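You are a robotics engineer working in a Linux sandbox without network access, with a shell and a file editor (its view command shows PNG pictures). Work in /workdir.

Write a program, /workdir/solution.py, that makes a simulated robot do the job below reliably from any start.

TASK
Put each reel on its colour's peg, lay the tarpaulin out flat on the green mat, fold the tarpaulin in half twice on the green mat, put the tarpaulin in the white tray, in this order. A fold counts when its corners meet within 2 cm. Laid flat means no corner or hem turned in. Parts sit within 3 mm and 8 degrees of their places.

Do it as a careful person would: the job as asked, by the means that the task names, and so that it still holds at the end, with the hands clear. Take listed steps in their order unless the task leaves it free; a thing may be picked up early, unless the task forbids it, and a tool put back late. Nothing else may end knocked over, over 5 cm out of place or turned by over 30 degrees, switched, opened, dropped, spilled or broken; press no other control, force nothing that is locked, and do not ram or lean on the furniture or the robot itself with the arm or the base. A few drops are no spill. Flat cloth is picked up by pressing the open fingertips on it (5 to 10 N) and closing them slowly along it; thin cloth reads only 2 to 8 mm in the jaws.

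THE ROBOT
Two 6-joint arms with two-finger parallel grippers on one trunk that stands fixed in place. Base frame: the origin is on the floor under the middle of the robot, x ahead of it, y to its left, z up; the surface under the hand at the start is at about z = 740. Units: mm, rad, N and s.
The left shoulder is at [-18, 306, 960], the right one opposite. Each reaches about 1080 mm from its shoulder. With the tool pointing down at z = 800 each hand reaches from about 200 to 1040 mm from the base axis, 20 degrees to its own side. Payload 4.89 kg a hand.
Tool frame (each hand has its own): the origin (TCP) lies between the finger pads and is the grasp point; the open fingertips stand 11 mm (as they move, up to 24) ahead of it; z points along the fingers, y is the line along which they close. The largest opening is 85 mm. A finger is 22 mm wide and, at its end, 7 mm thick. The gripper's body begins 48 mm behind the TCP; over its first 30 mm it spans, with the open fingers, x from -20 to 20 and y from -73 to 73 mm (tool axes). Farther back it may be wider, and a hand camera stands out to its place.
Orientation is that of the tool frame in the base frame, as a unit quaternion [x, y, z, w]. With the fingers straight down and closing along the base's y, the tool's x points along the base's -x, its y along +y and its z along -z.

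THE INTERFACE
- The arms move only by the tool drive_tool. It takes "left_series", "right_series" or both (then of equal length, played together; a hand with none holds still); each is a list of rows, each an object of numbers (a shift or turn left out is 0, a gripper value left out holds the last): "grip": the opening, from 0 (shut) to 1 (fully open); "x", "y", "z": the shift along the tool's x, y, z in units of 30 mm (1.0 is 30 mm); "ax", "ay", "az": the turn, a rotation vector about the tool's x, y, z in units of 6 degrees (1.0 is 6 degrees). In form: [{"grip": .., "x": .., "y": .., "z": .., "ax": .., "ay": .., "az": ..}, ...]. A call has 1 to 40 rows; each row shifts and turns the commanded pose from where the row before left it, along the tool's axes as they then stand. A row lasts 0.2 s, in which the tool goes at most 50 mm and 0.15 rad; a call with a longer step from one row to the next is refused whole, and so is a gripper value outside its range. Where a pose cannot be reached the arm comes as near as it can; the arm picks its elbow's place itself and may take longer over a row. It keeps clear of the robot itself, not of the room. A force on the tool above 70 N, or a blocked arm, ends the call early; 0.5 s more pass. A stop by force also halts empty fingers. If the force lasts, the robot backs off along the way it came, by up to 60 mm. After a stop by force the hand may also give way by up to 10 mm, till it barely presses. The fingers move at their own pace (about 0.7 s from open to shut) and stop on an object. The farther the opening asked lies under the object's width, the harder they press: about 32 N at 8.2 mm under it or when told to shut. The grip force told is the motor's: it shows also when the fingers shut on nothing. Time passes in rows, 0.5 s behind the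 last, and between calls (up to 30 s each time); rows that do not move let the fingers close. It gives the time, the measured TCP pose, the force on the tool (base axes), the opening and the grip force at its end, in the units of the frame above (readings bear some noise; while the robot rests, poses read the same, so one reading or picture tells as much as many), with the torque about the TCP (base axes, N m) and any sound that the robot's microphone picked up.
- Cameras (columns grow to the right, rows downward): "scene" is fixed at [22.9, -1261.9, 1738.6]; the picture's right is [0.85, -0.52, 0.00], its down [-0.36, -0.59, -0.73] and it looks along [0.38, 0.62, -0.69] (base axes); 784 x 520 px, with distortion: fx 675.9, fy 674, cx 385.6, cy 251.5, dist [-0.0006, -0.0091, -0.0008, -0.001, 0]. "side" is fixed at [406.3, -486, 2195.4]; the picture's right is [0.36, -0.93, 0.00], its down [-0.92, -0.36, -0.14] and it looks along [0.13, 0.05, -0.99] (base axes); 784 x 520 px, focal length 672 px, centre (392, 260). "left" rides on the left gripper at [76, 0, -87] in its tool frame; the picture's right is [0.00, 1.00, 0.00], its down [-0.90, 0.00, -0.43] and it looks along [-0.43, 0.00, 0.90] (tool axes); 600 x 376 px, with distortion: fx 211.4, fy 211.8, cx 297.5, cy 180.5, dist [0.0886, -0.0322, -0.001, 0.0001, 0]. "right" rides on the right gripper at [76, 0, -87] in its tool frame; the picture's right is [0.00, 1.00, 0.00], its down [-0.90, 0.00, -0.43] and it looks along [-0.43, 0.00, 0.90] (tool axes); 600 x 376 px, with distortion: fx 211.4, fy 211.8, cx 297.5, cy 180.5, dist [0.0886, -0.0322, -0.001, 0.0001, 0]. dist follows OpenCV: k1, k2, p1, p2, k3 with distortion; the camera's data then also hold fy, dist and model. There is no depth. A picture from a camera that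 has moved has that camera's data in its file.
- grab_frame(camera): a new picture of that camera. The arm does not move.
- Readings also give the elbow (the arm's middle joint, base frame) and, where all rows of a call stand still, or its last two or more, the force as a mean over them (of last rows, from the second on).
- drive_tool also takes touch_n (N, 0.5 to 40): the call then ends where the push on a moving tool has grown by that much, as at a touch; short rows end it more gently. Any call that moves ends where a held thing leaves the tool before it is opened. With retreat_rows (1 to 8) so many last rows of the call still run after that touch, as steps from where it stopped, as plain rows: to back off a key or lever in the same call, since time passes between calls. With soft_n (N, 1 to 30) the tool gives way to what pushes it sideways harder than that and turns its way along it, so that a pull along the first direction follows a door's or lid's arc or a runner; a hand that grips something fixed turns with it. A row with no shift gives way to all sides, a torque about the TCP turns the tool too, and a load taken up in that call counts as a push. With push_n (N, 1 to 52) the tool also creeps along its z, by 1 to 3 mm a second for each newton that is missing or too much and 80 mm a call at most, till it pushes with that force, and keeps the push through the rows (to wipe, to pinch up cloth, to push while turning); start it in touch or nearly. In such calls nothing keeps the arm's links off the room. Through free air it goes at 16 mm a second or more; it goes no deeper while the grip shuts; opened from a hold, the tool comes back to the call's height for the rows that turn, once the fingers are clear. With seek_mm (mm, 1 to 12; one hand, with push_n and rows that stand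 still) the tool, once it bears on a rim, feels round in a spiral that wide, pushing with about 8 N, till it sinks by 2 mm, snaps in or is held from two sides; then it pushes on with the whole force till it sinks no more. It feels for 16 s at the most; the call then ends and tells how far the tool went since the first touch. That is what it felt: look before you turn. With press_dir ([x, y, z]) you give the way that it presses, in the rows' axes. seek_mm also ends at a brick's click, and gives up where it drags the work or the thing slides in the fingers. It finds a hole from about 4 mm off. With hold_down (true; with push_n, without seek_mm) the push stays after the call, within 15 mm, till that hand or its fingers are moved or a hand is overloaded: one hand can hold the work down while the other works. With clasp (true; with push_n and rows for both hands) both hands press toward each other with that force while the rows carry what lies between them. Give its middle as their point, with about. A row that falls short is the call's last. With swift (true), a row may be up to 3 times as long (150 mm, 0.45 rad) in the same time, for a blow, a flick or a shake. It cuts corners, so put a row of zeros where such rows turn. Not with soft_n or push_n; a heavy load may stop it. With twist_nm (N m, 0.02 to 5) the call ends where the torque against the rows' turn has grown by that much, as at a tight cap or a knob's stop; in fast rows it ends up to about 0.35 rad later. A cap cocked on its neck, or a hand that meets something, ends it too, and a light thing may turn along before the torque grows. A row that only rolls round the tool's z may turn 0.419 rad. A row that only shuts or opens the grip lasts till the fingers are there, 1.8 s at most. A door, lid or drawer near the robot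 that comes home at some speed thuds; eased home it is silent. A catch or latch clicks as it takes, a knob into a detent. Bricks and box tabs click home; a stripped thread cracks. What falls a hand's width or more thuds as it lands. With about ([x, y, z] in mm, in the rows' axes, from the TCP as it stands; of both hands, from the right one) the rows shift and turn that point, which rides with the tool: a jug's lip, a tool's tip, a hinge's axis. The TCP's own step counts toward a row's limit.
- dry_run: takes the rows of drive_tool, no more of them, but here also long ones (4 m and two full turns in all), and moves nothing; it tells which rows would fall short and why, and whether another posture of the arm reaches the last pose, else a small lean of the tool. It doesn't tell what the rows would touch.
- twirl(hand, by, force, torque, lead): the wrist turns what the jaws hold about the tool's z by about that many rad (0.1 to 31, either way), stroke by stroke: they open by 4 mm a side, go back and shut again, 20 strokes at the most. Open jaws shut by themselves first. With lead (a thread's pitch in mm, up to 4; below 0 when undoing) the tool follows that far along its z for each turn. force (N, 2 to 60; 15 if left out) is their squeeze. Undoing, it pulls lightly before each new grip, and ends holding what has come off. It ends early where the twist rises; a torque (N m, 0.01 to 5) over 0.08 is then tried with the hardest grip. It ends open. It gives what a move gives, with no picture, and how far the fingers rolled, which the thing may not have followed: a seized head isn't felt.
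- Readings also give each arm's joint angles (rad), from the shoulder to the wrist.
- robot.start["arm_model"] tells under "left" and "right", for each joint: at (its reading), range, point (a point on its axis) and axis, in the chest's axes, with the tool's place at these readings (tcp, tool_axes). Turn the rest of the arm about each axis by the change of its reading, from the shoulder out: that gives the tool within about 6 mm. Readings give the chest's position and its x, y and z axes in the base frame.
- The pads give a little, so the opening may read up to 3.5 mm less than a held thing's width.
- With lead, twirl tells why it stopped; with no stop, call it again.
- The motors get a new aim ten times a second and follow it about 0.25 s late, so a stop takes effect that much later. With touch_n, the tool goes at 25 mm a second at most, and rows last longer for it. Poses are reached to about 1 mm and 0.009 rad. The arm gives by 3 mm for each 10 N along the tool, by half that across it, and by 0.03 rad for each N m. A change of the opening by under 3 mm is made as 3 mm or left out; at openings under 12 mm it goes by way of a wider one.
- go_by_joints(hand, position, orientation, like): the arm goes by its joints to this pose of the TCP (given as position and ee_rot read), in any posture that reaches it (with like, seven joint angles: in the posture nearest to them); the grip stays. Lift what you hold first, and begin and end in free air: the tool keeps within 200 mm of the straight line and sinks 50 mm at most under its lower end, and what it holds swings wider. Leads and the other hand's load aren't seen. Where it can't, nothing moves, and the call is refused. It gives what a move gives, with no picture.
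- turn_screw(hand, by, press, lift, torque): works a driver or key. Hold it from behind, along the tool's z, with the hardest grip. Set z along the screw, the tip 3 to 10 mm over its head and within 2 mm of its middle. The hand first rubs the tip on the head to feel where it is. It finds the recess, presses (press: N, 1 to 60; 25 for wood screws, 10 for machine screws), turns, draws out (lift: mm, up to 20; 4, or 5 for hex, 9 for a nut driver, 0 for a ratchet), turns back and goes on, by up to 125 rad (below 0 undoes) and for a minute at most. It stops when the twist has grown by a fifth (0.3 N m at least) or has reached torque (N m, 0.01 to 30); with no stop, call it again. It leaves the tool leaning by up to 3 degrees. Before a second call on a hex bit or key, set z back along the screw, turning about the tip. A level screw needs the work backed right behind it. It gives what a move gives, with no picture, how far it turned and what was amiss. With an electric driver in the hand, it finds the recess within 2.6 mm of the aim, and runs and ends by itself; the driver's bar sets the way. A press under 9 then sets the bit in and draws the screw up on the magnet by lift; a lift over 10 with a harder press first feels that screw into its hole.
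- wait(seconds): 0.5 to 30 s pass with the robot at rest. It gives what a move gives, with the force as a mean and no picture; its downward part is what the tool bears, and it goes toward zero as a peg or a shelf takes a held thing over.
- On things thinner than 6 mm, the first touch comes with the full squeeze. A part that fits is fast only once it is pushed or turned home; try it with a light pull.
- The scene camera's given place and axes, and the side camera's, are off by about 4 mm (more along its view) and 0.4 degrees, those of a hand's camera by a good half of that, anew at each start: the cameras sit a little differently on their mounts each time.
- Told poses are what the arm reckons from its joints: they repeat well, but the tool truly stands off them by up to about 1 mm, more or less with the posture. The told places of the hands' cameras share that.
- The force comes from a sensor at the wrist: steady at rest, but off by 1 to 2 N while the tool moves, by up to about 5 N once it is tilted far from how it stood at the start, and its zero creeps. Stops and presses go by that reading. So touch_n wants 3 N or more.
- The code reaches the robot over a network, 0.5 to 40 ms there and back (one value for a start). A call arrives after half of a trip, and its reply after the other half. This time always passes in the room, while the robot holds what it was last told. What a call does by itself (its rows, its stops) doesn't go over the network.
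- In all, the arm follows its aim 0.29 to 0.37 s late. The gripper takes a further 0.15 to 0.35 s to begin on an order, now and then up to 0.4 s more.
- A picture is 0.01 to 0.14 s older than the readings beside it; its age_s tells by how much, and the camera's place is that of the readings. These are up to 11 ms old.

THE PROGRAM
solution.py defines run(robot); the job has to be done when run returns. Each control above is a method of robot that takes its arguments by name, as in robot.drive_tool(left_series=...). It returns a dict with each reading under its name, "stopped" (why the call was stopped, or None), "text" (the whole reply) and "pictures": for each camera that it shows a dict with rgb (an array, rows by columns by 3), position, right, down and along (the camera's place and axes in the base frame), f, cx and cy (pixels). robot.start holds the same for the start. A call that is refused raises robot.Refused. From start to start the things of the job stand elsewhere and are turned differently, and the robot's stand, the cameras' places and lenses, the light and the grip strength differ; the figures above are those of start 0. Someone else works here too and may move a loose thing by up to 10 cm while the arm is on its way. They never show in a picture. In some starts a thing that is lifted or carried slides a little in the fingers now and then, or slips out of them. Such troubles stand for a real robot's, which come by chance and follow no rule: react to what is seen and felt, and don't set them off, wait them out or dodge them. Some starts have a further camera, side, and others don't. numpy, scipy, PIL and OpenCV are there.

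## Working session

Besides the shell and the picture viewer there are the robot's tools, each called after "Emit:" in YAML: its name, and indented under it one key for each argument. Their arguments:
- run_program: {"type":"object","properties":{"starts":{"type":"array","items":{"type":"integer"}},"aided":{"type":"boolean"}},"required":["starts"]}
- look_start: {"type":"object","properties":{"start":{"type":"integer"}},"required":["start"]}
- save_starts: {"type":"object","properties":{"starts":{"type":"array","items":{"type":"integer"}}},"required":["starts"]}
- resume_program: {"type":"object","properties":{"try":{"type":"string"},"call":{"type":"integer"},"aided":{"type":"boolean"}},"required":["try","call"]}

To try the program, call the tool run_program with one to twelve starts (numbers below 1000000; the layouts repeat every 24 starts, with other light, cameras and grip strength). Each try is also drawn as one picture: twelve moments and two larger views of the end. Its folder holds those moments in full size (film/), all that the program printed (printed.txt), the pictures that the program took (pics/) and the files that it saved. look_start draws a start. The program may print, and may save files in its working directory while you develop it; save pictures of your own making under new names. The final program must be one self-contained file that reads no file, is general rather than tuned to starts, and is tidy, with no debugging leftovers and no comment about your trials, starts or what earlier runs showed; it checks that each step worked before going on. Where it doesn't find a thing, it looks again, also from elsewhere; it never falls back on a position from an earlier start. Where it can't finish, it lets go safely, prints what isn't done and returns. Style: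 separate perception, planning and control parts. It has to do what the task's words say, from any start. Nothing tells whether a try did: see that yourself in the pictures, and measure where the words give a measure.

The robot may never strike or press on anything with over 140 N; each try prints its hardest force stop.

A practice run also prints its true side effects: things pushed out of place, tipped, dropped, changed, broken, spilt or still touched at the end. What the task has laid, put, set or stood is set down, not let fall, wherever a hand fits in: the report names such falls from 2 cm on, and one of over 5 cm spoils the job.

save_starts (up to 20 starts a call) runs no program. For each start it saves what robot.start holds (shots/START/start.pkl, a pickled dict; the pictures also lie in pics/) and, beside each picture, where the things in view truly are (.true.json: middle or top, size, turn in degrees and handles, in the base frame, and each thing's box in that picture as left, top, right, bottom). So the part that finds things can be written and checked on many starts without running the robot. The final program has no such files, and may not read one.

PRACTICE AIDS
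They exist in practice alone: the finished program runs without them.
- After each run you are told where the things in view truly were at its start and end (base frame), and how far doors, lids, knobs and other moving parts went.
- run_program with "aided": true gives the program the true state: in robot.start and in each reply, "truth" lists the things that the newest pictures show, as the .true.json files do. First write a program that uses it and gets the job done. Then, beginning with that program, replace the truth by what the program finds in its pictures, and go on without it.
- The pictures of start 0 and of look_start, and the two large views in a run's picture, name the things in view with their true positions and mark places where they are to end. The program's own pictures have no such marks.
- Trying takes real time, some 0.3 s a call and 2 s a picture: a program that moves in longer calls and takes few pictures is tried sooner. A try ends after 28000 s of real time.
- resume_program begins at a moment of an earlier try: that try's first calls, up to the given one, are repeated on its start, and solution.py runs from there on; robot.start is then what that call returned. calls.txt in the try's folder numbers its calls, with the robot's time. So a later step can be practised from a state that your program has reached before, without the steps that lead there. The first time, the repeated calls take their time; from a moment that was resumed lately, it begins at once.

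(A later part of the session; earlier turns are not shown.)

Emit:
run_program:
  starts: [0,1,3,4,7,8,10,11,14,18,22,23]
  aided: true

```text
start 0: the program ran to its end; ended at 190 s after 122 calls; force stops 0; side effects: none; picture: runs/014_start0/film.png
truly, at the start (base frame, mm): red strap reel middle [610.0, -623.0, 755.0], turned -151.0 degrees; yellow strap reel middle [541.0, -532.0, 755.0], turned -167.0 degrees; green strap reel middle [606.0, -323.0, 755.0], turned -153.0 degrees; black strap reel middle [485.0, -445.0, 755.0], turned 73.0 degrees; tarpaulin middle [882.0, -227.0, 741.0], its own corners [[1109.0, -261.0, 745.0], [856.0, -9.0, 743.0], [664.0, -189.0, 745.0], [917.0, -445.0, 741.0]], 100% lying open; green mat top [636.0, -438.0, 742.0], turned -135.0 degrees; white tray top [430.0, -706.0, 745.0], turned -135.0 degrees; white tray middle [403.0, -679.0, 758.0], turned -135.0 degrees; bearing packet middle [308.0, -810.0, 749.0], turned -141.0 degrees; spare servo middle [232.0, -733.0, 750.0], turned -127.0 degrees; spares box left side middle [231.0, -849.0, 741.0], turned to -0.0 degrees (shut 90.0, open 0.0); spares box left back ear middle [293.0, -912.0, 741.0], turned to 0.0 degrees (shut 90.0, open 0.0); spares box left front ear middle [168.0, -786.0, 741.0], turned to -0.0 degrees (shut 90.0, open 0.0)
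truly, at the end (base frame, mm): red strap reel middle [366.0, -538.0, 758.0], turned -151.0 degrees; yellow strap reel middle [331.0, -573.0, 758.0], turned -168.0 degrees; green strap reel middle [297.0, -608.0, 758.0], turned -152.0 degrees; black strap reel middle [263.0, -642.0, 758.0], turned 74.0 degrees; tarpaulin middle [634.0, -444.0, 746.0], its own corners [[827.0, -463.0, 743.0], [689.0, -270.0, 743.0], [450.0, -374.0, 744.0], [619.0, -635.0, 743.0]], 79% lying open; green mat top [636.0, -438.0, 742.0], turned -135.0 degrees; white tray top [430.0, -706.0, 745.0], turned -135.0 degrees; white tray middle [403.0, -679.0, 758.0], turned -135.0 degrees
truly, parts that move: spares box left side turns from 90 (shut) to 0 (open) degrees: -0 at the start, -0 to -0 on the way, -0 at the end; spares box left back ear turns from 90 (shut) to 0 (open) degrees: 0 at the start, 0 to 0 on the way, 0 at the end; spares box left front ear turns from 90 (shut) to 0 (open) degrees: -0 at the start, -0 to -0 on the way, -0 at the end; spares box front wall turns from 90 (shut) to 0 (open) degrees: -0 at the start, -0 to -0 on the way, -0 at the end; spares box wall top turns from 90 (shut) to 0 (open) degrees: -0 at the start, -0 to -0 on the way, -0 at the end; spares box inner wall turns from 90 (shut) to 0 (open) degrees: -0 at the start, -0 to -0 on the way, -0 at the end; spares box left lid wing turns from 90 (shut) to 0 (open) degrees: 0 at the start, 0 to 0 on the way, 0 at the end; spares box back wall turns from 90 (shut) to 0 (open) degrees: -0 at the start, -0 to -0 on the way, -0 at the end
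Stopped: it does not lie on the mat.
Not done: laying the tarpaulin out; the first fold; the second fold; the tarpaulin in the tray.

start 1: the program ran to its end; ended at 210 s after 132 calls; force stops 0; side effects: none; picture: runs/014_start1/film.png
truly, at the start (base frame, mm): red strap reel middle [747.0, 151.0, 755.0], turned 56.0 degrees; yellow strap reel middle [865.0, 43.0, 755.0], turned 118.0 degrees; green strap reel middle [790.0, 273.0, 755.0], turned -120.0 degrees; black strap reel middle [780.0, 67.0, 755.0], turned -90.0 degrees; tarpaulin middle [736.0, 522.0, 741.0], its own corners [[909.0, 647.0, 710.0], [563.0, 647.0, 757.0], [560.0, 387.0, 742.0], [919.0, 401.0, 743.0]], 98% lying open; green mat top [760.0, 190.0, 742.0], turned -90.0 degrees; white tray top [803.0, -145.0, 745.0], turned -90.0 degrees; spare servo middle [682.0, -305.0, 750.0], turned -82.0 degrees; white tray middle [765.0, -145.0, 758.0], turned -90.0 degrees; spares box left front ear middle [675.0, -387.0, 741.0], turned to -0.0 degrees (shut 90.0, open 0.0); bearing packet middle [790.0, -305.0, 749.0], turned -96.0 degrees; spares box left side middle [764.0, -387.0, 741.0], turned to -0.0 degrees (shut 90.0, open 0.0); spares box inner wall middle [616.0, -500.0, 741.0], turned to -0.0 degrees (shut 90.0, open 0.0)
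truly, at the end (base frame, mm): red strap reel middle [639.0, -72.0, 758.0], turned 56.0 degrees; yellow strap reel middle [639.0, -121.0, 758.0], turned 148.0 degrees; green strap reel middle [640.0, -169.0, 758.0], turned -120.0 degrees; black strap reel middle [640.0, -219.0, 758.0], turned -90.0 degrees; tarpaulin middle [725.0, 184.0, 750.0], its own corners [[888.0, 123.0, 743.0], [657.0, 329.0, 743.0], [634.0, 335.0, 743.0], [846.0, 106.0, 743.0]], 40% lying open; green mat top [760.0, 190.0, 742.0], turned -90.0 degrees; white tray top [803.0, -145.0, 745.0], turned -90.0 degrees
truly, parts that move: spares box left front ear turns from 90 (shut) to 0 (open) degrees: -0 at the start, -0 to -0 on the way, -0 at the end; spares box left side turns from 90 (shut) to 0 (open) degrees: -0 at the start, -0 to -0 on the way, -0 at the end; spares box inner wall turns from 90 (shut) to 0 (open) degrees: -0 at the start, -0 to -0 on the way, -0 at the end; spares box left back ear turns from 90 (shut) to 0 (open) degrees: 0 at the start, 0 to 0 on the way, 0 at the end; spares box wall top turns from 90 (shut) to 0 (open) degrees: -0 at the start, -0 to -0 on the way, -0 at the end; spares box front wall turns from 90 (shut) to 0 (open) degrees: -0 at the start, -0 to -0 on the way, -0 at the end; spares box left lid wing turns from 90 (shut) to 0 (open) degrees: 0 at the start, 0 to 0 on the way, 0 at the end
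Stopped: the tarpaulin was not found.
Not done: the second fold; the tarpaulin in the tray.

start 3: the program ran to its end; ended at 313 s after 190 calls; force stops 0; side effects: none; picture: runs/014_start3/film.png
truly, at the start (base frame, mm): red strap reel middle [677.0, 112.0, 755.0], turned 63.0 degrees; yellow strap reel middle [624.0, 169.0, 755.0], turned -133.0 degrees; green strap reel middle [589.0, 241.0, 755.0], turned 76.0 degrees; black strap reel middle [775.0, 117.0, 755.0], turned 178.0 degrees; tarpaulin middle [675.0, 570.0, 742.0], its own corners [[857.0, 699.0, 756.0], [510.0, 697.0, 743.0], [494.0, 439.0, 742.0], [854.0, 441.0, 744.0]], 100% lying open; green mat top [710.0, 240.0, 742.0], turned -90.0 degrees; white tray top [753.0, -95.0, 745.0], turned -90.0 degrees; white tray middle [715.0, -95.0, 758.0], turned -90.0 degrees; spare servo middle [632.0, -255.0, 750.0], turned -82.0 degrees; bearing packet middle [740.0, -255.0, 749.0], turned -96.0 degrees; spares box left front ear middle [625.0, -337.0, 741.0], turned to -0.0 degrees (shut 90.0, open 0.0); spares box left side middle [714.0, -337.0, 741.0], turned to -0.0 degrees (shut 90.0, open 0.0)
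truly, at the end (base frame, mm): red strap reel middle [590.0, -21.0, 758.0], turned 63.0 degrees; yellow strap reel middle [590.0, -70.0, 758.0], turned -133.0 degrees; green strap reel middle [590.0, -119.0, 758.0], turned 76.0 degrees; black strap reel middle [590.0, -168.0, 758.0], turned 179.0 degrees; tarpaulin middle [755.0, -79.0, 757.0], its own corners [[827.0, -55.0, 762.0], [684.0, -29.0, 747.0], [668.0, -10.0, 746.0], [781.0, 46.0, 765.0]], 27% lying open; green mat top [710.0, 240.0, 742.0], turned -90.0 degrees; white tray top [753.0, -95.0, 745.0], turned -90.0 degrees; spare servo middle [632.0, -255.0, 750.0], turned -82.0 degrees; spares box left front ear middle [625.0, -337.0, 741.0], turned to -0.0 degrees (shut 90.0, open 0.0); spares box inner wall middle [566.0, -450.0, 741.0], turned to -0.0 degrees (shut 90.0, open 0.0); spares box wall top middle [595.0, -450.0, 741.0], turned to -0.0 degrees (shut 90.0, open 0.0); spares box front wall middle [625.0, -450.0, 741.0], turned to -0.0 degrees (shut 90.0, open 0.0); spares box left side middle [714.0, -337.0, 741.0], turned to -0.0 degrees (shut 90.0, open 0.0); bearing packet middle [740.0, -255.0, 749.0], turned -96.0 degrees; spares box middle [714.0, -450.0, 741.0], turned -90.0 degrees; white tray middle [715.0, -95.0, 758.0], turned -90.0 degrees
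truly, parts that move: spares box left front ear turns from 90 (shut) to 0 (open) degrees: -0 at the start, -0 to -0 on the way, -0 at the end; spares box left side turns from 90 (shut) to 0 (open) degrees: -0 at the start, -0 to -0 on the way, -0 at the end; spares box inner wall turns from 90 (shut) to 0 (open) degrees: -0 at the start, -0 to -0 on the way, -0 at the end; spares box wall top turns from 90 (shut) to 0 (open) degrees: -0 at the start, -0 to -0 on the way, -0 at the end; spares box front wall turns from 90 (shut) to 0 (open) degrees: -0 at the start, -0 to -0 on the way, -0 at the end; spares box right front ear turns from 90 (shut) to 0 (open) degrees: -0 at the start, -0 to -0 on the way, -0 at the end; spares box left back ear turns from 90 (shut) to 0 (open) degrees: 0 at the start, 0 to 0 on the way, 0 at the end; spares box left lid wing turns from 90 (shut) to 0 (open) degrees: 0 at the start, 0 to 0 on the way, 0 at the end
Done.

start 4: the program ran to its end; ended at 269 s after 157 calls; force stops 0; side effects: none; picture: runs/014_start4/film.png
truly, at the start (base frame, mm): red strap reel middle [800.0, 205.0, 755.0], turned 14.0 degrees; yellow strap reel middle [726.0, 212.0, 755.0], turned -153.0 degrees; green strap reel middle [841.0, 105.0, 755.0], turned 78.0 degrees; black strap reel middle [631.0, 281.0, 755.0], turned 128.0 degrees; tarpaulin middle [714.0, 602.0, 741.0], its own corners [[901.0, 741.0, 738.0], [541.0, 741.0, 739.0], [532.0, 471.0, 744.0], [893.0, 472.0, 743.0]], 100% lying open; green mat top [710.0, 290.0, 742.0], turned -90.0 degrees; white tray top [753.0, -45.0, 745.0], turned -90.0 degrees; white tray middle [715.0, -45.0, 758.0], turned -90.0 degrees; spare servo middle [632.0, -205.0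, 750.0], turned -82.0 degrees; bearing packet middle [740.0, -205.0, 749.0], turned -96.0 degrees; spares box left front ear middle [625.0, -287.0, 741.0], turned to -0.0 degrees (shut 90.0, open 0.0); spares box left side middle [714.0, -287.0, 741.0], turned to -0.0 degrees (shut 90.0, open 0.0); spares box left back ear middle [802.0, -287.0, 741.0], turned to 0.0 degrees (shut 90.0, open 0.0); spares box front wall middle [625.0, -400.0, 741.0], turned to -0.0 degrees (shut 90.0, open 0.0); spares box wall top middle [595.0, -400.0, 741.0], turned to -0.0 degrees (shut 90.0, open 0.0); spares box inner wall middle [566.0, -400.0, 741.0], turned to -0.0 degrees (shut 90.0, open 0.0)
truly, at the end (base frame, mm): red strap reel middle [590.0, 28.0, 758.0], turned 14.0 degrees; yellow strap reel middle [590.0, -21.0, 758.0], turned 177.0 degrees; green strap reel middle [590.0, -70.0, 758.0], turned 77.0 degrees; black strap reel middle [590.0, -118.0, 758.0], turned 128.0 degrees; tarpaulin middle [724.0, 297.0, 746.0], its own corners [[875.0, 147.0, 743.0], [844.0, 455.0, 743.0], [575.0, 437.0, 744.0], [604.0, 142.0, 743.0]], 85% lying open; green mat top [710.0, 290.0, 742.0], turned -90.0 degrees; white tray top [753.0, -45.0, 745.0], turned -90.0 degrees; spare servo middle [632.0, -205.0, 750.0], turned -82.0 degrees
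truly, parts that move: spares box left front ear turns from 90 (shut) to 0 (open) degrees: -0 at the start, -0 to -0 on the way, -0 at the end; spares box left side turns from 90 (shut) to 0 (open) degrees: -0 at the start, -0 to -0 on the way, -0 at the end; spares box left back ear turns from 90 (shut) to 0 (open) degrees: 0 at the start, 0 to 0 on the way, 0 at the end; spares box front wall turns from 90 (shut) to 0 (open) degrees: -0 at the start, -0 to -0 on the way, -0 at the end; spares box wall top turns from 90 (shut) to 0 (open) degrees: -0 at the start, -0 to -0 on the way, -0 at the end; spares box inner wall turns from 90 (shut) to 0 (open) degrees: -0 at the start, -0 to -0 on the way, -0 at the end; spares box left lid wing turns from 90 (shut) to 0 (open) degrees: 0 at the start, 0 to 0 on the way, 0 at the end; spares box right front ear turns from 90 (shut) to 0 (open) degrees: -0 at the start, -0 to -0 on the way, -0 at the end
Stopped: the hands got no hold of the tarpaulin.
Not done: the first fold; the second fold; the tarpaulin in the tray.

start 7: the program ran to its end; ended at 163 s after 97 calls; force stops 0; side effects: none; picture: runs/014_start7/film.png
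truly, at the start (base frame, mm): red strap reel middle [814.0, 46.0, 755.0], turned 126.0 degrees; yellow strap reel middle [698.0, 188.0, 755.0], turned 93.0 degrees; green strap reel middle [709.0, 120.0, 755.0], turned 126.0 degrees; black strap reel middle [641.0, 100.0, 755.0], turned -12.0 degrees; tarpaulin middle [796.0, 516.0, 741.0], its own corners [[959.0, 640.0, 723.0], [620.0, 648.0, 740.0], [621.0, 378.0, 744.0], [980.0, 396.0, 741.0]], 100% lying open; green mat top [760.0, 190.0, 742.0], turned -90.0 degrees; white tray top [803.0, -145.0, 745.0], turned -90.0 degrees; white tray middle [765.0, -145.0, 758.0], turned -90.0 degrees; spare servo middle [682.0, -305.0, 750.0], turned -82.0 degrees
truly, at the end (base frame, mm): red strap reel middle [641.0, -69.0, 758.0], turned 126.0 degrees; yellow strap reel middle [641.0, -119.0, 758.0], turned 93.0 degrees; green strap reel middle [639.0, -168.0, 758.0], turned 126.0 degrees; black strap reel middle [640.0, -217.0, 758.0], turned 17.0 degrees; tarpaulin middle [745.0, 199.0, 745.0], its own corners [[652.0, 382.0, 743.0], [575.0, 176.0, 741.0], [772.0, -8.0, 744.0], [914.0, 319.0, 743.0]], 85% lying open; green mat top [760.0, 190.0, 742.0], turned -90.0 degrees; white tray top [803.0, -144.0, 745.0], turned -90.0 degrees; spares box inner wall middle [616.0, -500.0, 741.0], turned to -0.0 degrees (shut 90.0, open 0.0); spares box left front ear middle [675.0, -387.0, 741.0], turned to -0.0 degrees (shut 90.0, open 0.0); spare servo middle [682.0, -305.0, 750.0], turned -82.0 degrees; spares box wall top middle [645.0, -500.0, 741.0], turned to -0.0 degrees (shut 90.0, open 0.0); spares box front wall middle [675.0, -500.0, 741.0], turned to -0.0 degrees (shut 90.0, open 0.0); spares box left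 side middle [764.0, -387.0, 741.0], turned to -0.0 degrees (shut 90.0, open 0.0); spares box right front ear middle [675.0, -613.0, 741.0], turned to -0.0 degrees (shut 90.0, open 0.0); bearing packet middle [790.0, -305.0, 749.0], turned -96.0 degrees; spares box middle [764.0, -500.0, 741.0], turned -90.0 degrees
truly, parts that move: spares box inner wall turns from 90 (shut) to 0 (open) degrees: -0 at the start, -0 to -0 on the way, -0 at the end; spares box left front ear turns from 90 (shut) to 0 (open) degrees: -0 at the start, -0 to -0 on the way, -0 at the end; spares box wall top turns from 90 (shut) to 0 (open) degrees: -0 at the start, -0 to -0 on the way, -0 at the end; spares box front wall turns from 90 (shut) to 0 (open) degrees: -0 at the start, -0 to -0 on the way, -0 at the end; spares box left side turns from 90 (shut) to 0 (open) degrees: -0 at the start, -0 to -0 on the way, -0 at the end; spares box right front ear turns from 90 (shut) to 0 (open) degrees: -0 at the start, -0 to -0 on the way, -0 at the end; spares box left back ear turns from 90 (shut) to 0 (open) degrees: 0 at the start, 0 to 0 on the way, 0 at the end; spares box left lid wing turns from 90 (shut) to 0 (open) degrees: 0 at the start, 0 to 0 on the way, 0 at the end
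Stopped: the tarpaulin was not found.
Not done: laying the tarpaulin out; the first fold; the second fold; the tarpaulin in the tray.

start 8: the program ran to its end; ended at 97 s after 59 calls; force stops 0; side effects: none; picture: runs/014_start8/film.png
truly, at the start (base frame, mm): red strap reel middle [565.0, 50.0, 755.0], turned -35.0 degrees; yellow strap reel middle [624.0, 30.0, 755.0], turned 26.0 degrees; green strap reel middle [508.0, 64.0, 755.0], turned -41.0 degrees; black strap reel middle [523.0, 129.0, 755.0], turned -4.0 degrees; tarpaulin middle [512.0, 474.0, 741.0], its own corners [[688.0, 596.0, 727.0], [359.0, 597.0, 713.0], [326.0, 350.0, 738.0], [687.0, 342.0, 744.0]], 98% lying open; green mat top [560.0, 140.0, 742.0], turned -90.0 degrees; white tray top [603.0, -195.0, 745.0], turned -90.0 degrees; white tray middle [565.0, -195.0, 758.0], turned -90.0 degrees; bearing packet middle [590.0, -355.0, 749.0], turned -96.0 degrees; spare servo middle [483.0, -354.0, 750.0], turned -82.0 degrees
truly, at the end (base frame, mm): red strap reel middle [565.0, 50.0, 755.0], turned -35.0 degrees; yellow strap reel middle [624.0, 30.0, 755.0], turned 26.0 degrees; green strap reel middle [451.0, -152.0, 759.0], turned -95.0 degrees; black strap reel middle [440.0, -269.0, 758.0], turned -4.0 degrees; tarpaulin middle [512.0, 474.0, 741.0], its own corners [[688.0, 596.0, 727.0], [359.0, 597.0, 713.0], [326.0, 350.0, 738.0], [687.0, 342.0, 744.0]], 98% lying open; green mat top [560.0, 140.0, 742.0], turned -90.0 degrees; white tray top [603.0, -195.0, 745.0], turned -90.0 degrees; spares box inner wall middle [416.0, -550.0, 741.0], turned to -0.0 degrees (shut 90.0, open 0.0); spares box wall top middle [445.0, -550.0, 741.0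], turned to -0.0 degrees (shut 90.0, open 0.0); spares box right front ear middle [475.0, -663.0, 741.0], turned to -0.0 degrees (shut 90.0, open 0.0); spares box front wall middle [475.0, -550.0, 741.0], turned to -0.0 degrees (shut 90.0, open 0.0); spares box right side middle [564.0, -663.0, 741.0], turned to -0.0 degrees (shut 90.0, open 0.0); spares box middle [564.0, -550.0, 741.0], turned -90.0 degrees; printed battery cover middle [530.0, -740.0, 749.0], turned -85.0 degrees; spares box left front ear middle [475.0, -437.0, 741.0], turned to -0.0 degrees (shut 90.0, open 0.0); spares box left side middle [564.0, -437.0, 741.0], turned to -0.0 degrees (shut 90.0, open 0.0)
truly, parts that move: spares box left front ear turns from 90 (shut) to 0 (open) degrees: -0 at the start, -0 to -0 on the way, -0 at the end; spares box left side turns from 90 (shut) to 0 (open) degrees: -0 at the start, -0 to -0 on the way, -0 at the end; spares box front wall turns from 90 (shut) to 0 (open) degrees: -0 at the start, -0 to -0 on the way, -0 at the end; spares box wall top turns from 90 (shut) to 0 (open) degrees: -0 at the start, -0 to -0 on the way, -0 at the end; spares box inner wall turns from 90 (shut) to 0 (open) degrees: -0 at the start, -0 to -0 on the way, -0 at the end; spares box right front ear turns from 90 (shut) to 0 (open) degrees: -0 at the start, -0 to -0 on the way, -0 at the end; spares box right side turns from 90 (shut) to 0 (open) degrees: -0 at the start, -0 to -0 on the way, -0 at the end; spares box left back ear turns from 90 (shut) to 0 (open) degrees: 0 at the start, 0 to 0 on the way, 0 at the end
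green reel, once more: stopped in row 10 (left hand): the held thing left the tool; the commanded pose is now the measured one
green reel, once more: it does not stand where it was seen
green reel, once more: it does not stand where it was seen
green reel, once more: it does not stand where it was seen
green reel, once more: it does not stand where it was seen
Stopped: it does not stand where it was seen.
Not done: the green reel on its peg; the yellow reel on its peg; the red reel on its peg; laying the tarpaulin out; the first fold; the second fold; the tarpaulin in the tray.

start 10: the program ran to its end; ended at 125 s after 78 calls; force stops 0; side effects: none; picture: runs/014_start10/film.png
truly, at the start (base frame, mm): red strap reel middle [689.0, 93.0, 755.0], turned 13.0 degrees; yellow strap reel middle [779.0, 223.0, 755.0], turned -94.0 degrees; green strap reel middle [794.0, 128.0, 755.0], turned 144.0 degrees; black strap reel middle [714.0, 148.0, 755.0], turned -67.0 degrees; tarpaulin middle [719.0, 521.0, 741.0], its own corners [[893.0, 642.0, 715.0], [558.0, 648.0, 764.0], [538.0, 392.0, 745.0], [899.0, 396.0, 743.0]], 98% lying open; green mat top [710.0, 190.0, 742.0], turned -90.0 degrees; white tray top [753.0, -145.0, 745.0], turned -90.0 degrees; white tray middle [715.0, -145.0, 758.0], turned -90.0 degrees; spare servo middle [632.0, -305.0, 750.0], turned -82.0 degrees
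truly, at the end (base frame, mm): red strap reel middle [689.0, 93.0, 755.0], turned 13.0 degrees; yellow strap reel middle [779.0, 223.0, 755.0], turned -94.0 degrees; green strap reel middle [794.0, 128.0, 755.0], turned 144.0 degrees; black strap reel middle [602.0, -190.0, 759.0], turned -92.0 degrees; tarpaulin middle [719.0, 521.0, 741.0], its own corners [[893.0, 642.0, 715.0], [558.0, 648.0, 764.0], [538.0, 392.0, 745.0], [899.0, 396.0, 743.0]], 98% lying open; green mat top [710.0, 190.0, 742.0], turned -90.0 degrees; white tray top [753.0, -145.0, 745.0], turned -90.0 degrees; spares box inner wall middle [566.0, -500.0, 741.0], turned to -0.0 degrees (shut 90.0, open 0.0); spares box left front ear middle [625.0, -387.0, 741.0], turned to -0.0 degrees (shut 90.0, open 0.0); spares box wall top middle [595.0, -500.0, 741.0], turned to -0.0 degrees (shut 90.0, open 0.0); spare servo middle [632.0, -305.0, 750.0], turned -82.0 degrees; spares box front wall middle [625.0, -500.0, 741.0], turned to -0.0 degrees (shut 90.0, open 0.0); spares box left side middle [714.0, -387.0, 741.0], turned to -0.0 degrees (shut 90.0, open 0.0); spares box middle [714.0, -500.0, 741.0], turned -90.0 degrees; spares box right front ear middle [625.0, -613.0, 741.0], turned to -0.0 degrees (shut 90.0, open 0.0); bearing packet middle [740.0, -305.0, 749.0], turned -96.0 degrees
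truly, parts that move: spares box left front ear turns from 90 (shut) to 0 (open) degrees: -0 at the start, -0 to -0 on the way, -0 at the end; spares box left side turns from 90 (shut) to 0 (open) degrees: -0 at the start, -0 to -0 on the way, -0 at the end; spares box left back ear turns from 90 (shut) to 0 (open) degrees: 0 at the start, 0 to 0 on the way, 0 at the end; spares box inner wall turns from 90 (shut) to 0 (open) degrees: -0 at the start, -0 to -0 on the way, -0 at the end; spares box wall top turns from 90 (shut) to 0 (open) degrees: -0 at the start, -0 to -0 on the way, -0 at the end; spares box front wall turns from 90 (shut) to 0 (open) degrees: -0 at the start, -0 to -0 on the way, -0 at the end; spares box right front ear turns from 90 (shut) to 0 (open) degrees: -0 at the start, -0 to -0 on the way, -0 at the end
black reel, once more: stopped in row 12 (left hand): the held thing left the tool; the commanded pose is now the measured one
black reel, once more: it was not found
black reel, once more: it does not stand where it was seen
black reel, once more: it does not stand where it was seen
black reel, once more: it does not stand where it was seen
Stopped: it does not stand where it was seen.
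Not done: the black reel on its peg; the green reel on its peg; the yellow reel on its peg; the red reel on its peg; laying the tarpaulin out; the first fold; the second fold; the tarpaulin in the tray.

start 11: the program ran to its end; ended at 119 s after 75 calls; force stops 0; side effects: none; picture: runs/014_start11/film.png
truly, at the start (base frame, mm): red strap reel middle [861.0, 227.0, 755.0], turned 114.0 degrees; yellow strap reel middle [831.0, 55.0, 755.0], turned -160.0 degrees; green strap reel middle [770.0, 235.0, 755.0], turned -39.0 degrees; black strap reel middle [821.0, 147.0, 755.0], turned 113.0 degrees; tarpaulin middle [860.0, 553.0, 741.0], its own corners [[1050.0, 689.0, 740.0], [690.0, 696.0, 736.0], [675.0, 426.0, 744.0], [1036.0, 419.0, 741.0]], 100% lying open; green mat top [810.0, 240.0, 742.0], turned -90.0 degrees; white tray top [853.0, -95.0, 745.0], turned -90.0 degrees; white tray middle [815.0, -95.0, 758.0], turned -90.0 degrees; spare servo middle [732.0, -255.0, 750.0], turned -82.0 degrees; spares box left front ear middle [725.0, -337.0, 741.0], turned to -0.0 degrees (shut 90.0, open 0.0); bearing packet middle [840.0, -255.0, 749.0], turned -96.0 degrees
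truly, at the end (base frame, mm): red strap reel middle [690.0, -21.0, 758.0], turned 114.0 degrees; yellow strap reel middle [691.0, -71.0, 758.0], turned -160.0 degrees; green strap reel middle [690.0, -119.0, 758.0], turned -40.0 degrees; black strap reel middle [691.0, -169.0, 758.0], turned 95.0 degrees; tarpaulin middle [860.0, 553.0, 741.0], its own corners [[1050.0, 689.0, 740.0], [690.0, 696.0, 736.0], [675.0, 426.0, 744.0], [1036.0, 419.0, 741.0]], 100% lying open; green mat top [810.0, 240.0, 742.0], turned -90.0 degrees; white tray top [853.0, -95.0, 745.0], turned -90.0 degrees
truly, parts that move: spares box left front ear turns from 90 (shut) to 0 (open) degrees: -0 at the start, -0 to -0 on the way, -0 at the end; spares box left side turns from 90 (shut) to 0 (open) degrees: -0 at the start, -0 to -0 on the way, -0 at the end; spares box left back ear turns from 90 (shut) to 0 (open) degrees: 0 at the start, 0 to 0 on the way, 0 at the end; spares box inner wall turns from 90 (shut) to 0 (open) degrees: -0 at the start, -0 to -0 on the way, -0 at the end; spares box wall top turns from 90 (shut) to 0 (open) degrees: -0 at the start, -0 to -0 on the way, -0 at the end; spares box front wall turns from 90 (shut) to 0 (open) degrees: -0 at the start, -0 to -0 on the way, -0 at the end; spares box left lid wing turns from 90 (shut) to 0 (open) degrees: 0 at the start, 0 to 0 on the way, 0 at the end; spares box back wall turns from 90 (shut) to 0 (open) degrees: -0 at the start, -0 to -0 on the way, -0 at the end
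black reel, once more: it does not stand where it was seen
Stopped: no hand can bring the tarpaulin to a good place.
Not done: laying the tarpaulin out; the first fold; the second fold; the tarpaulin in the tray.

start 14: the program ran to its end; ended at 249 s after 175 calls; force stops 0; side effects: none; picture: runs/014_start14/film.png
truly, at the start (base frame, mm): red strap reel middle [715.0, -22.0, 755.0], turned -157.0 degrees; yellow strap reel middle [448.0, 1.0, 755.0], turned 14.0 degrees; green strap reel middle [564.0, 137.0, 755.0], turned -129.0 degrees; black strap reel middle [570.0, 60.0, 755.0], turned -123.0 degrees; tarpaulin middle [517.0, 470.0, 741.0], its own corners [[692.0, 598.0, 719.0], [354.0, 599.0, 764.0], [335.0, 341.0, 741.0], [695.0, 341.0, 744.0]], 100% lying open; green mat top [560.0, 140.0, 742.0], turned -90.0 degrees; white tray top [603.0, -195.0, 745.0], turned -90.0 degrees; white tray middle [565.0, -195.0, 758.0], turned -90.0 degrees; bearing packet middle [590.0, -355.0, 749.0], turned -96.0 degrees; spare servo middle [482.0, -355.0, 750.0], turned -82.0 degrees
truly, at the end (base frame, mm): red strap reel middle [440.0, -122.0, 758.0], turned -158.0 degrees; yellow strap reel middle [440.0, -171.0, 758.0], turned 15.0 degrees; green strap reel middle [439.0, -220.0, 758.0], turned -129.0 degrees; black strap reel middle [440.0, -269.0, 758.0], turned -123.0 degrees; tarpaulin middle [548.0, 136.0, 749.0], its own corners [[743.0, 158.0, 743.0], [435.0, 220.0, 751.0], [387.0, 223.0, 743.0], [693.0, 152.0, 743.0]], 46% lying open; green mat top [560.0, 140.0, 742.0], turned -90.0 degrees; white tray top [603.0, -195.0, 745.0], turned -90.0 degrees; white tray middle [565.0, -195.0, 758.0], turned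 -90.0 degrees; spare servo middle [482.0, -355.0, 750.0], turned -82.0 degrees
truly, parts that move: spares box left front ear turns from 90 (shut) to 0 (open) degrees: -0 at the start, -0 to -0 on the way, -0 at the end; spares box left side turns from 90 (shut) to 0 (open) degrees: -0 at the start, -0 to -0 on the way, -0 at the end; spares box front wall turns from 90 (shut) to 0 (open) degrees: -0 at the start, -0 to -0 on the way, -0 at the end; spares box wall top turns from 90 (shut) to 0 (open) degrees: -0 at the start, -0 to -0 on the way, -0 at the end; spares box inner wall turns from 90 (shut) to 0 (open) degrees: -0 at the start, -0 to -0 on the way, -0 at the end; spares box left back ear turns from 90 (shut) to 0 (open) degrees: 0 at the start, 0 to 0 on the way, 0 at the end; spares box right front ear turns from 90 (shut) to 0 (open) degrees: -0 at the start, -0 to -0 on the way, -0 at the end; spares box right side turns from 90 (shut) to 0 (open) degrees: -0 at the start, -0 to -0 on the way, -0 at the end
Stopped: the tarpaulin was not found.
Not done: the second fold; the tarpaulin in the tray.

start 18: the program ran to its end; ended at 285 s after 155 calls; force stops 0; side effects: none; picture: runs/014_start18/film.png
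truly, at the start (base frame, mm): red strap reel middle [677.0, 11.0, 755.0], turned -164.0 degrees; yellow strap reel middle [828.0, 92.0, 755.0], turned -38.0 degrees; green strap reel middle [839.0, -38.0, 755.0], turned -46.0 degrees; black strap reel middle [705.0, 187.0, 755.0], turned -73.0 degrees; tarpaulin middle [768.0, 454.0, 741.0], its own corners [[971.0, 567.0, 741.0], [628.0, 599.0, 763.0], [570.0, 350.0, 744.0], [927.0, 301.0, 741.0]], 100% lying open; green mat top [710.0, 140.0, 742.0], turned -90.0 degrees; white tray top [753.0, -195.0, 745.0], turned -90.0 degrees; white tray middle [715.0, -195.0, 758.0], turned -90.0 degrees; spare servo middle [632.0, -355.0, 750.0], turned -82.0 degrees; bearing packet middle [740.0, -355.0, 749.0], turned -96.0 degrees; spares box left front ear middle [625.0, -437.0, 741.0], turned to -0.0 degrees (shut 90.0, open 0.0); spares box left side middle [714.0, -437.0, 741.0], turned to -0.0 degrees (shut 90.0, open 0.0)
truly, at the end (base frame, mm): red strap reel middle [589.0, -122.0, 758.0], turned -164.0 degrees; yellow strap reel middle [588.0, -171.0, 758.0], turned -39.0 degrees; green strap reel middle [588.0, -219.0, 758.0], turned -45.0 degrees; black strap reel middle [589.0, -269.0, 758.0], turned -73.0 degrees; tarpaulin middle [756.0, -184.0, 750.0], its own corners [[657.0, -131.0, 748.0], [659.0, -139.0, 749.0], [665.0, -111.0, 746.0], [710.0, -113.0, 747.0]], 28% lying open; green mat top [710.0, 140.0, 742.0], turned -90.0 degrees; white tray top [751.0, -195.0, 745.0], turned -90.0 degrees; spare servo middle [632.0, -355.0, 750.0], turned -82.0 degrees; spares box left front ear middle [625.0, -437.0, 741.0], turned to -0.0 degrees (shut 90.0, open 0.0); spares box inner wall middle [566.0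, -550.0, 741.0], turned to -0.0 degrees (shut 90.0, open 0.0); spares box wall top middle [595.0, -550.0, 741.0], turned to -0.0 degrees (shut 90.0, open 0.0); spares box front wall middle [625.0, -550.0, 741.0], turned to -0.0 degrees (shut 90.0, open 0.0); bearing packet middle [740.0, -355.0, 749.0], turned -96.0 degrees; spares box left side middle [714.0, -437.0, 741.0], turned to -0.0 degrees (shut 90.0, open 0.0); white tray middle [713.0, -195.0, 758.0], turned -90.0 degrees; spares box middle [714.0, -550.0, 741.0], turned -90.0 degrees
truly, parts that move: spares box left front ear turns from 90 (shut) to 0 (open) degrees: -0 at the start, -0 to -0 on the way, -0 at the end; spares box left side turns from 90 (shut) to 0 (open) degrees: -0 at the start, -0 to -0 on the way, -0 at the end; spares box inner wall turns from 90 (shut) to 0 (open) degrees: -0 at the start, -0 to -0 on the way, -0 at the end; spares box wall top turns from 90 (shut) to 0 (open) degrees: -0 at the start, -0 to -0 on the way, -0 at the end; spares box front wall turns from 90 (shut) to 0 (open) degrees: -0 at the start, -0 to -0 on the way, -0 at the end; spares box right front ear turns from 90 (shut) to 0 (open) degrees: -0 at the start, -0 to -0 on the way, -0 at the end; spares box left back ear turns from 90 (shut) to 0 (open) degrees: 0 at the start, 0 to 0 on the way, 0 at the end; spares box left lid wing turns from 90 (shut) to 0 (open) degrees: 0 at the start, 0 to 0 on the way, 0 at the end
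Done.

start 22: the program ran to its end; ended at 75 s after 41 calls; force stops 0; side effects: none; picture: runs/014_start22/film.png
truly, at the start (base frame, mm): red strap reel middle [743.0, 178.0, 755.0], turned 76.0 degrees; yellow strap reel middle [728.0, 97.0, 755.0], turned 140.0 degrees; green strap reel middle [783.0, 64.0, 755.0], turned -169.0 degrees; black strap reel middle [654.0, 146.0, 755.0], turned 61.0 degrees; tarpaulin middle [685.0, 523.0, 741.0], its own corners [[866.0, 649.0, 760.0], [516.0, 649.0, 720.0], [506.0, 390.0, 746.0], [864.0, 396.0, 741.0]], 99% lying open; green mat top [660.0, 190.0, 742.0], turned -90.0 degrees; white tray top [703.0, -145.0, 745.0], turned -90.0 degrees; white tray middle [665.0, -145.0, 758.0], turned -90.0 degrees; bearing packet middle [690.0, -305.0, 749.0], turned -96.0 degrees; spare servo middle [582.0, -305.0, 750.0], turned -82.0 degrees; spares box left side middle [664.0, -387.0, 741.0], turned to -0.0 degrees (shut 90.0, open 0.0); spares box left front ear middle [575.0, -387.0, 741.0], turned to -0.0 degrees (shut 90.0, open 0.0); spares box left back ear middle [752.0, -387.0, 741.0], turned to 0.0 degrees (shut 90.0, open 0.0); spares box left lid wing middle [842.0, -397.0, 741.0], turned to 0.0 degrees (shut 90.0, open 0.0)
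truly, at the end (base frame, mm): red strap reel middle [743.0, 178.0, 755.0], turned 76.0 degrees; yellow strap reel middle [728.0, 97.0, 755.0], turned 140.0 degrees; green strap reel middle [783.0, 64.0, 755.0], turned -169.0 degrees; black strap reel middle [670.0, 147.0, 757.0], turned 98.0 degrees; tarpaulin middle [685.0, 523.0, 741.0], its own corners [[866.0, 649.0, 760.0], [516.0, 649.0, 720.0], [506.0, 390.0, 746.0], [864.0, 396.0, 741.0]], 99% lying open; green mat top [660.0, 190.0, 742.0], turned -90.0 degrees; white tray top [703.0, -145.0, 745.0], turned -90.0 degrees; spares box left front ear middle [575.0, -387.0, 741.0], turned to -0.0 degrees (shut 90.0, open 0.0); spares box inner wall middle [516.0, -500.0, 741.0], turned to -0.0 degrees (shut 90.0, open 0.0); spares box wall top middle [545.0, -500.0, 741.0], turned to -0.0 degrees (shut 90.0, open 0.0); spare servo middle [582.0, -305.0, 750.0], turned -82.0 degrees; spares box front wall middle [575.0, -500.0, 741.0], turned to -0.0 degrees (shut 90.0, open 0.0); spares box left side middle [664.0, -387.0, 741.0], turned to -0.0 degrees (shut 90.0, open 0.0); spares box middle [664.0, -500.0, 741.0], turned -90.0 degrees; bearing packet middle [690.0, -305.0, 749.0], turned -96.0 degrees; spares box right front ear middle [575.0, -613.0, 741.0], turned to -0.0 degrees (shut 90.0, open 0.0)
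truly, parts that move: spares box left side turns from 90 (shut) to 0 (open) degrees: -0 at the start, -0 to -0 on the way, -0 at the end; spares box left front ear turns from 90 (shut) to 0 (open) degrees: -0 at the start, -0 to -0 on the way, -0 at the end; spares box left back ear turns from 90 (shut) to 0 (open) degrees: 0 at the start, 0 to 0 on the way, 0 at the end; spares box left lid wing turns from 90 (shut) to 0 (open) degrees: 0 at the start, 0 to 0 on the way, 0 at the end; spares box inner wall turns from 90 (shut) to 0 (open) degrees: -0 at the start, -0 to -0 on the way, -0 at the end; spares box wall top turns from 90 (shut) to 0 (open) degrees: -0 at the start, -0 to -0 on the way, -0 at the end; spares box front wall turns from 90 (shut) to 0 (open) degrees: -0 at the start, -0 to -0 on the way, -0 at the end; spares box right front ear turns from 90 (shut) to 0 (open) degrees: -0 at the start, -0 to -0 on the way, -0 at the end
black reel, once more: the fingers missed it
black reel, once more: it does not stand where it was seen
black reel, once more: it does not stand where it was seen
black reel, once more: it does not stand where it was seen
black reel, once more: it does not stand where it was seen
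Stopped: it does not stand where it was seen.
Not done: the black reel on its peg; the green reel on its peg; the yellow reel on its peg; the red reel on its peg; laying the tarpaulin out; the first fold; the second fold; the tarpaulin in the tray.

start 23: the program ran to its end; ended at 150 s after 86 calls; force stops 0; side effects: none; picture: runs/014_start23/film.png
truly, at the start (base frame, mm): red strap reel middle [778.0, 66.0, 755.0], turned -133.0 degrees; yellow strap reel middle [866.0, 92.0, 755.0], turned 13.0 degrees; green strap reel middle [810.0, 181.0, 755.0], turned 76.0 degrees; black strap reel middle [829.0, 263.0, 755.0], turned 41.0 degrees; tarpaulin middle [824.0, 571.0, 741.0], its own corners [[1013.0, 699.0, 754.0], [662.0, 697.0, 740.0], [637.0, 450.0, 744.0], [998.0, 434.0, 742.0]], 100% lying open; green mat top [810.0, 240.0, 742.0], turned -90.0 degrees; white tray top [853.0, -95.0, 745.0], turned -90.0 degrees; white tray middle [815.0, -95.0, 758.0], turned -90.0 degrees; spare servo middle [732.0, -255.0, 750.0], turned -82.0 degrees
truly, at the end (base frame, mm): red strap reel middle [758.0, -34.0, 760.0], turned -100.0 degrees; yellow strap reel middle [687.0, -71.0, 758.0], turned 88.0 degrees; green strap reel middle [688.0, -121.0, 758.0], turned 76.0 degrees; black strap reel middle [689.0, -170.0, 758.0], turned 45.0 degrees; tarpaulin middle [824.0, 571.0, 741.0], its own corners [[1013.0, 699.0, 754.0], [662.0, 697.0, 740.0], [637.0, 450.0, 744.0], [998.0, 434.0, 742.0]], 100% lying open; green mat top [810.0, 240.0, 742.0], turned -90.0 degrees; white tray top [851.0, -95.0, 745.0], turned -90.0 degrees
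truly, parts that move: spares box left front ear turns from 90 (shut) to 0 (open) degrees: -0 at the start, -0 to -0 on the way, -0 at the end; spares box left side turns from 90 (shut) to 0 (open) degrees: -0 at the start, -0 to -0 on the way, -0 at the end; spares box left back ear turns from 90 (shut) to 0 (open) degrees: 0 at the start, 0 to 0 on the way, 0 at the end; spares box inner wall turns from 90 (shut) to 0 (open) degrees: -0 at the start, -0 to -0 on the way, -0 at the end; spares box wall top turns from 90 (shut) to 0 (open) degrees: -0 at the start, -0 to -0 on the way, -0 at the end; spares box front wall turns from 90 (shut) to 0 (open) degrees: -0 at the start, -0 to -0 on the way, -0 at the end; spares box left lid wing turns from 90 (shut) to 0 (open) degrees: 0 at the start, 0 to 0 on the way, 0 at the end
red reel, once more: stopped in row 6 (left hand): the held thing left the tool; the commanded pose is now the measured one
red reel, once more: it does not stand where it was seen
red reel, once more: it does not stand where it was seen
red reel, once more: it does not stand where it was seen
red reel, once more: it does not stand where it was seen
Stopped: it does not stand where it was seen.
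Not done: the red reel on its peg; laying the tarpaulin out; the first fold; the second fold; the tarpaulin in the tray.
```

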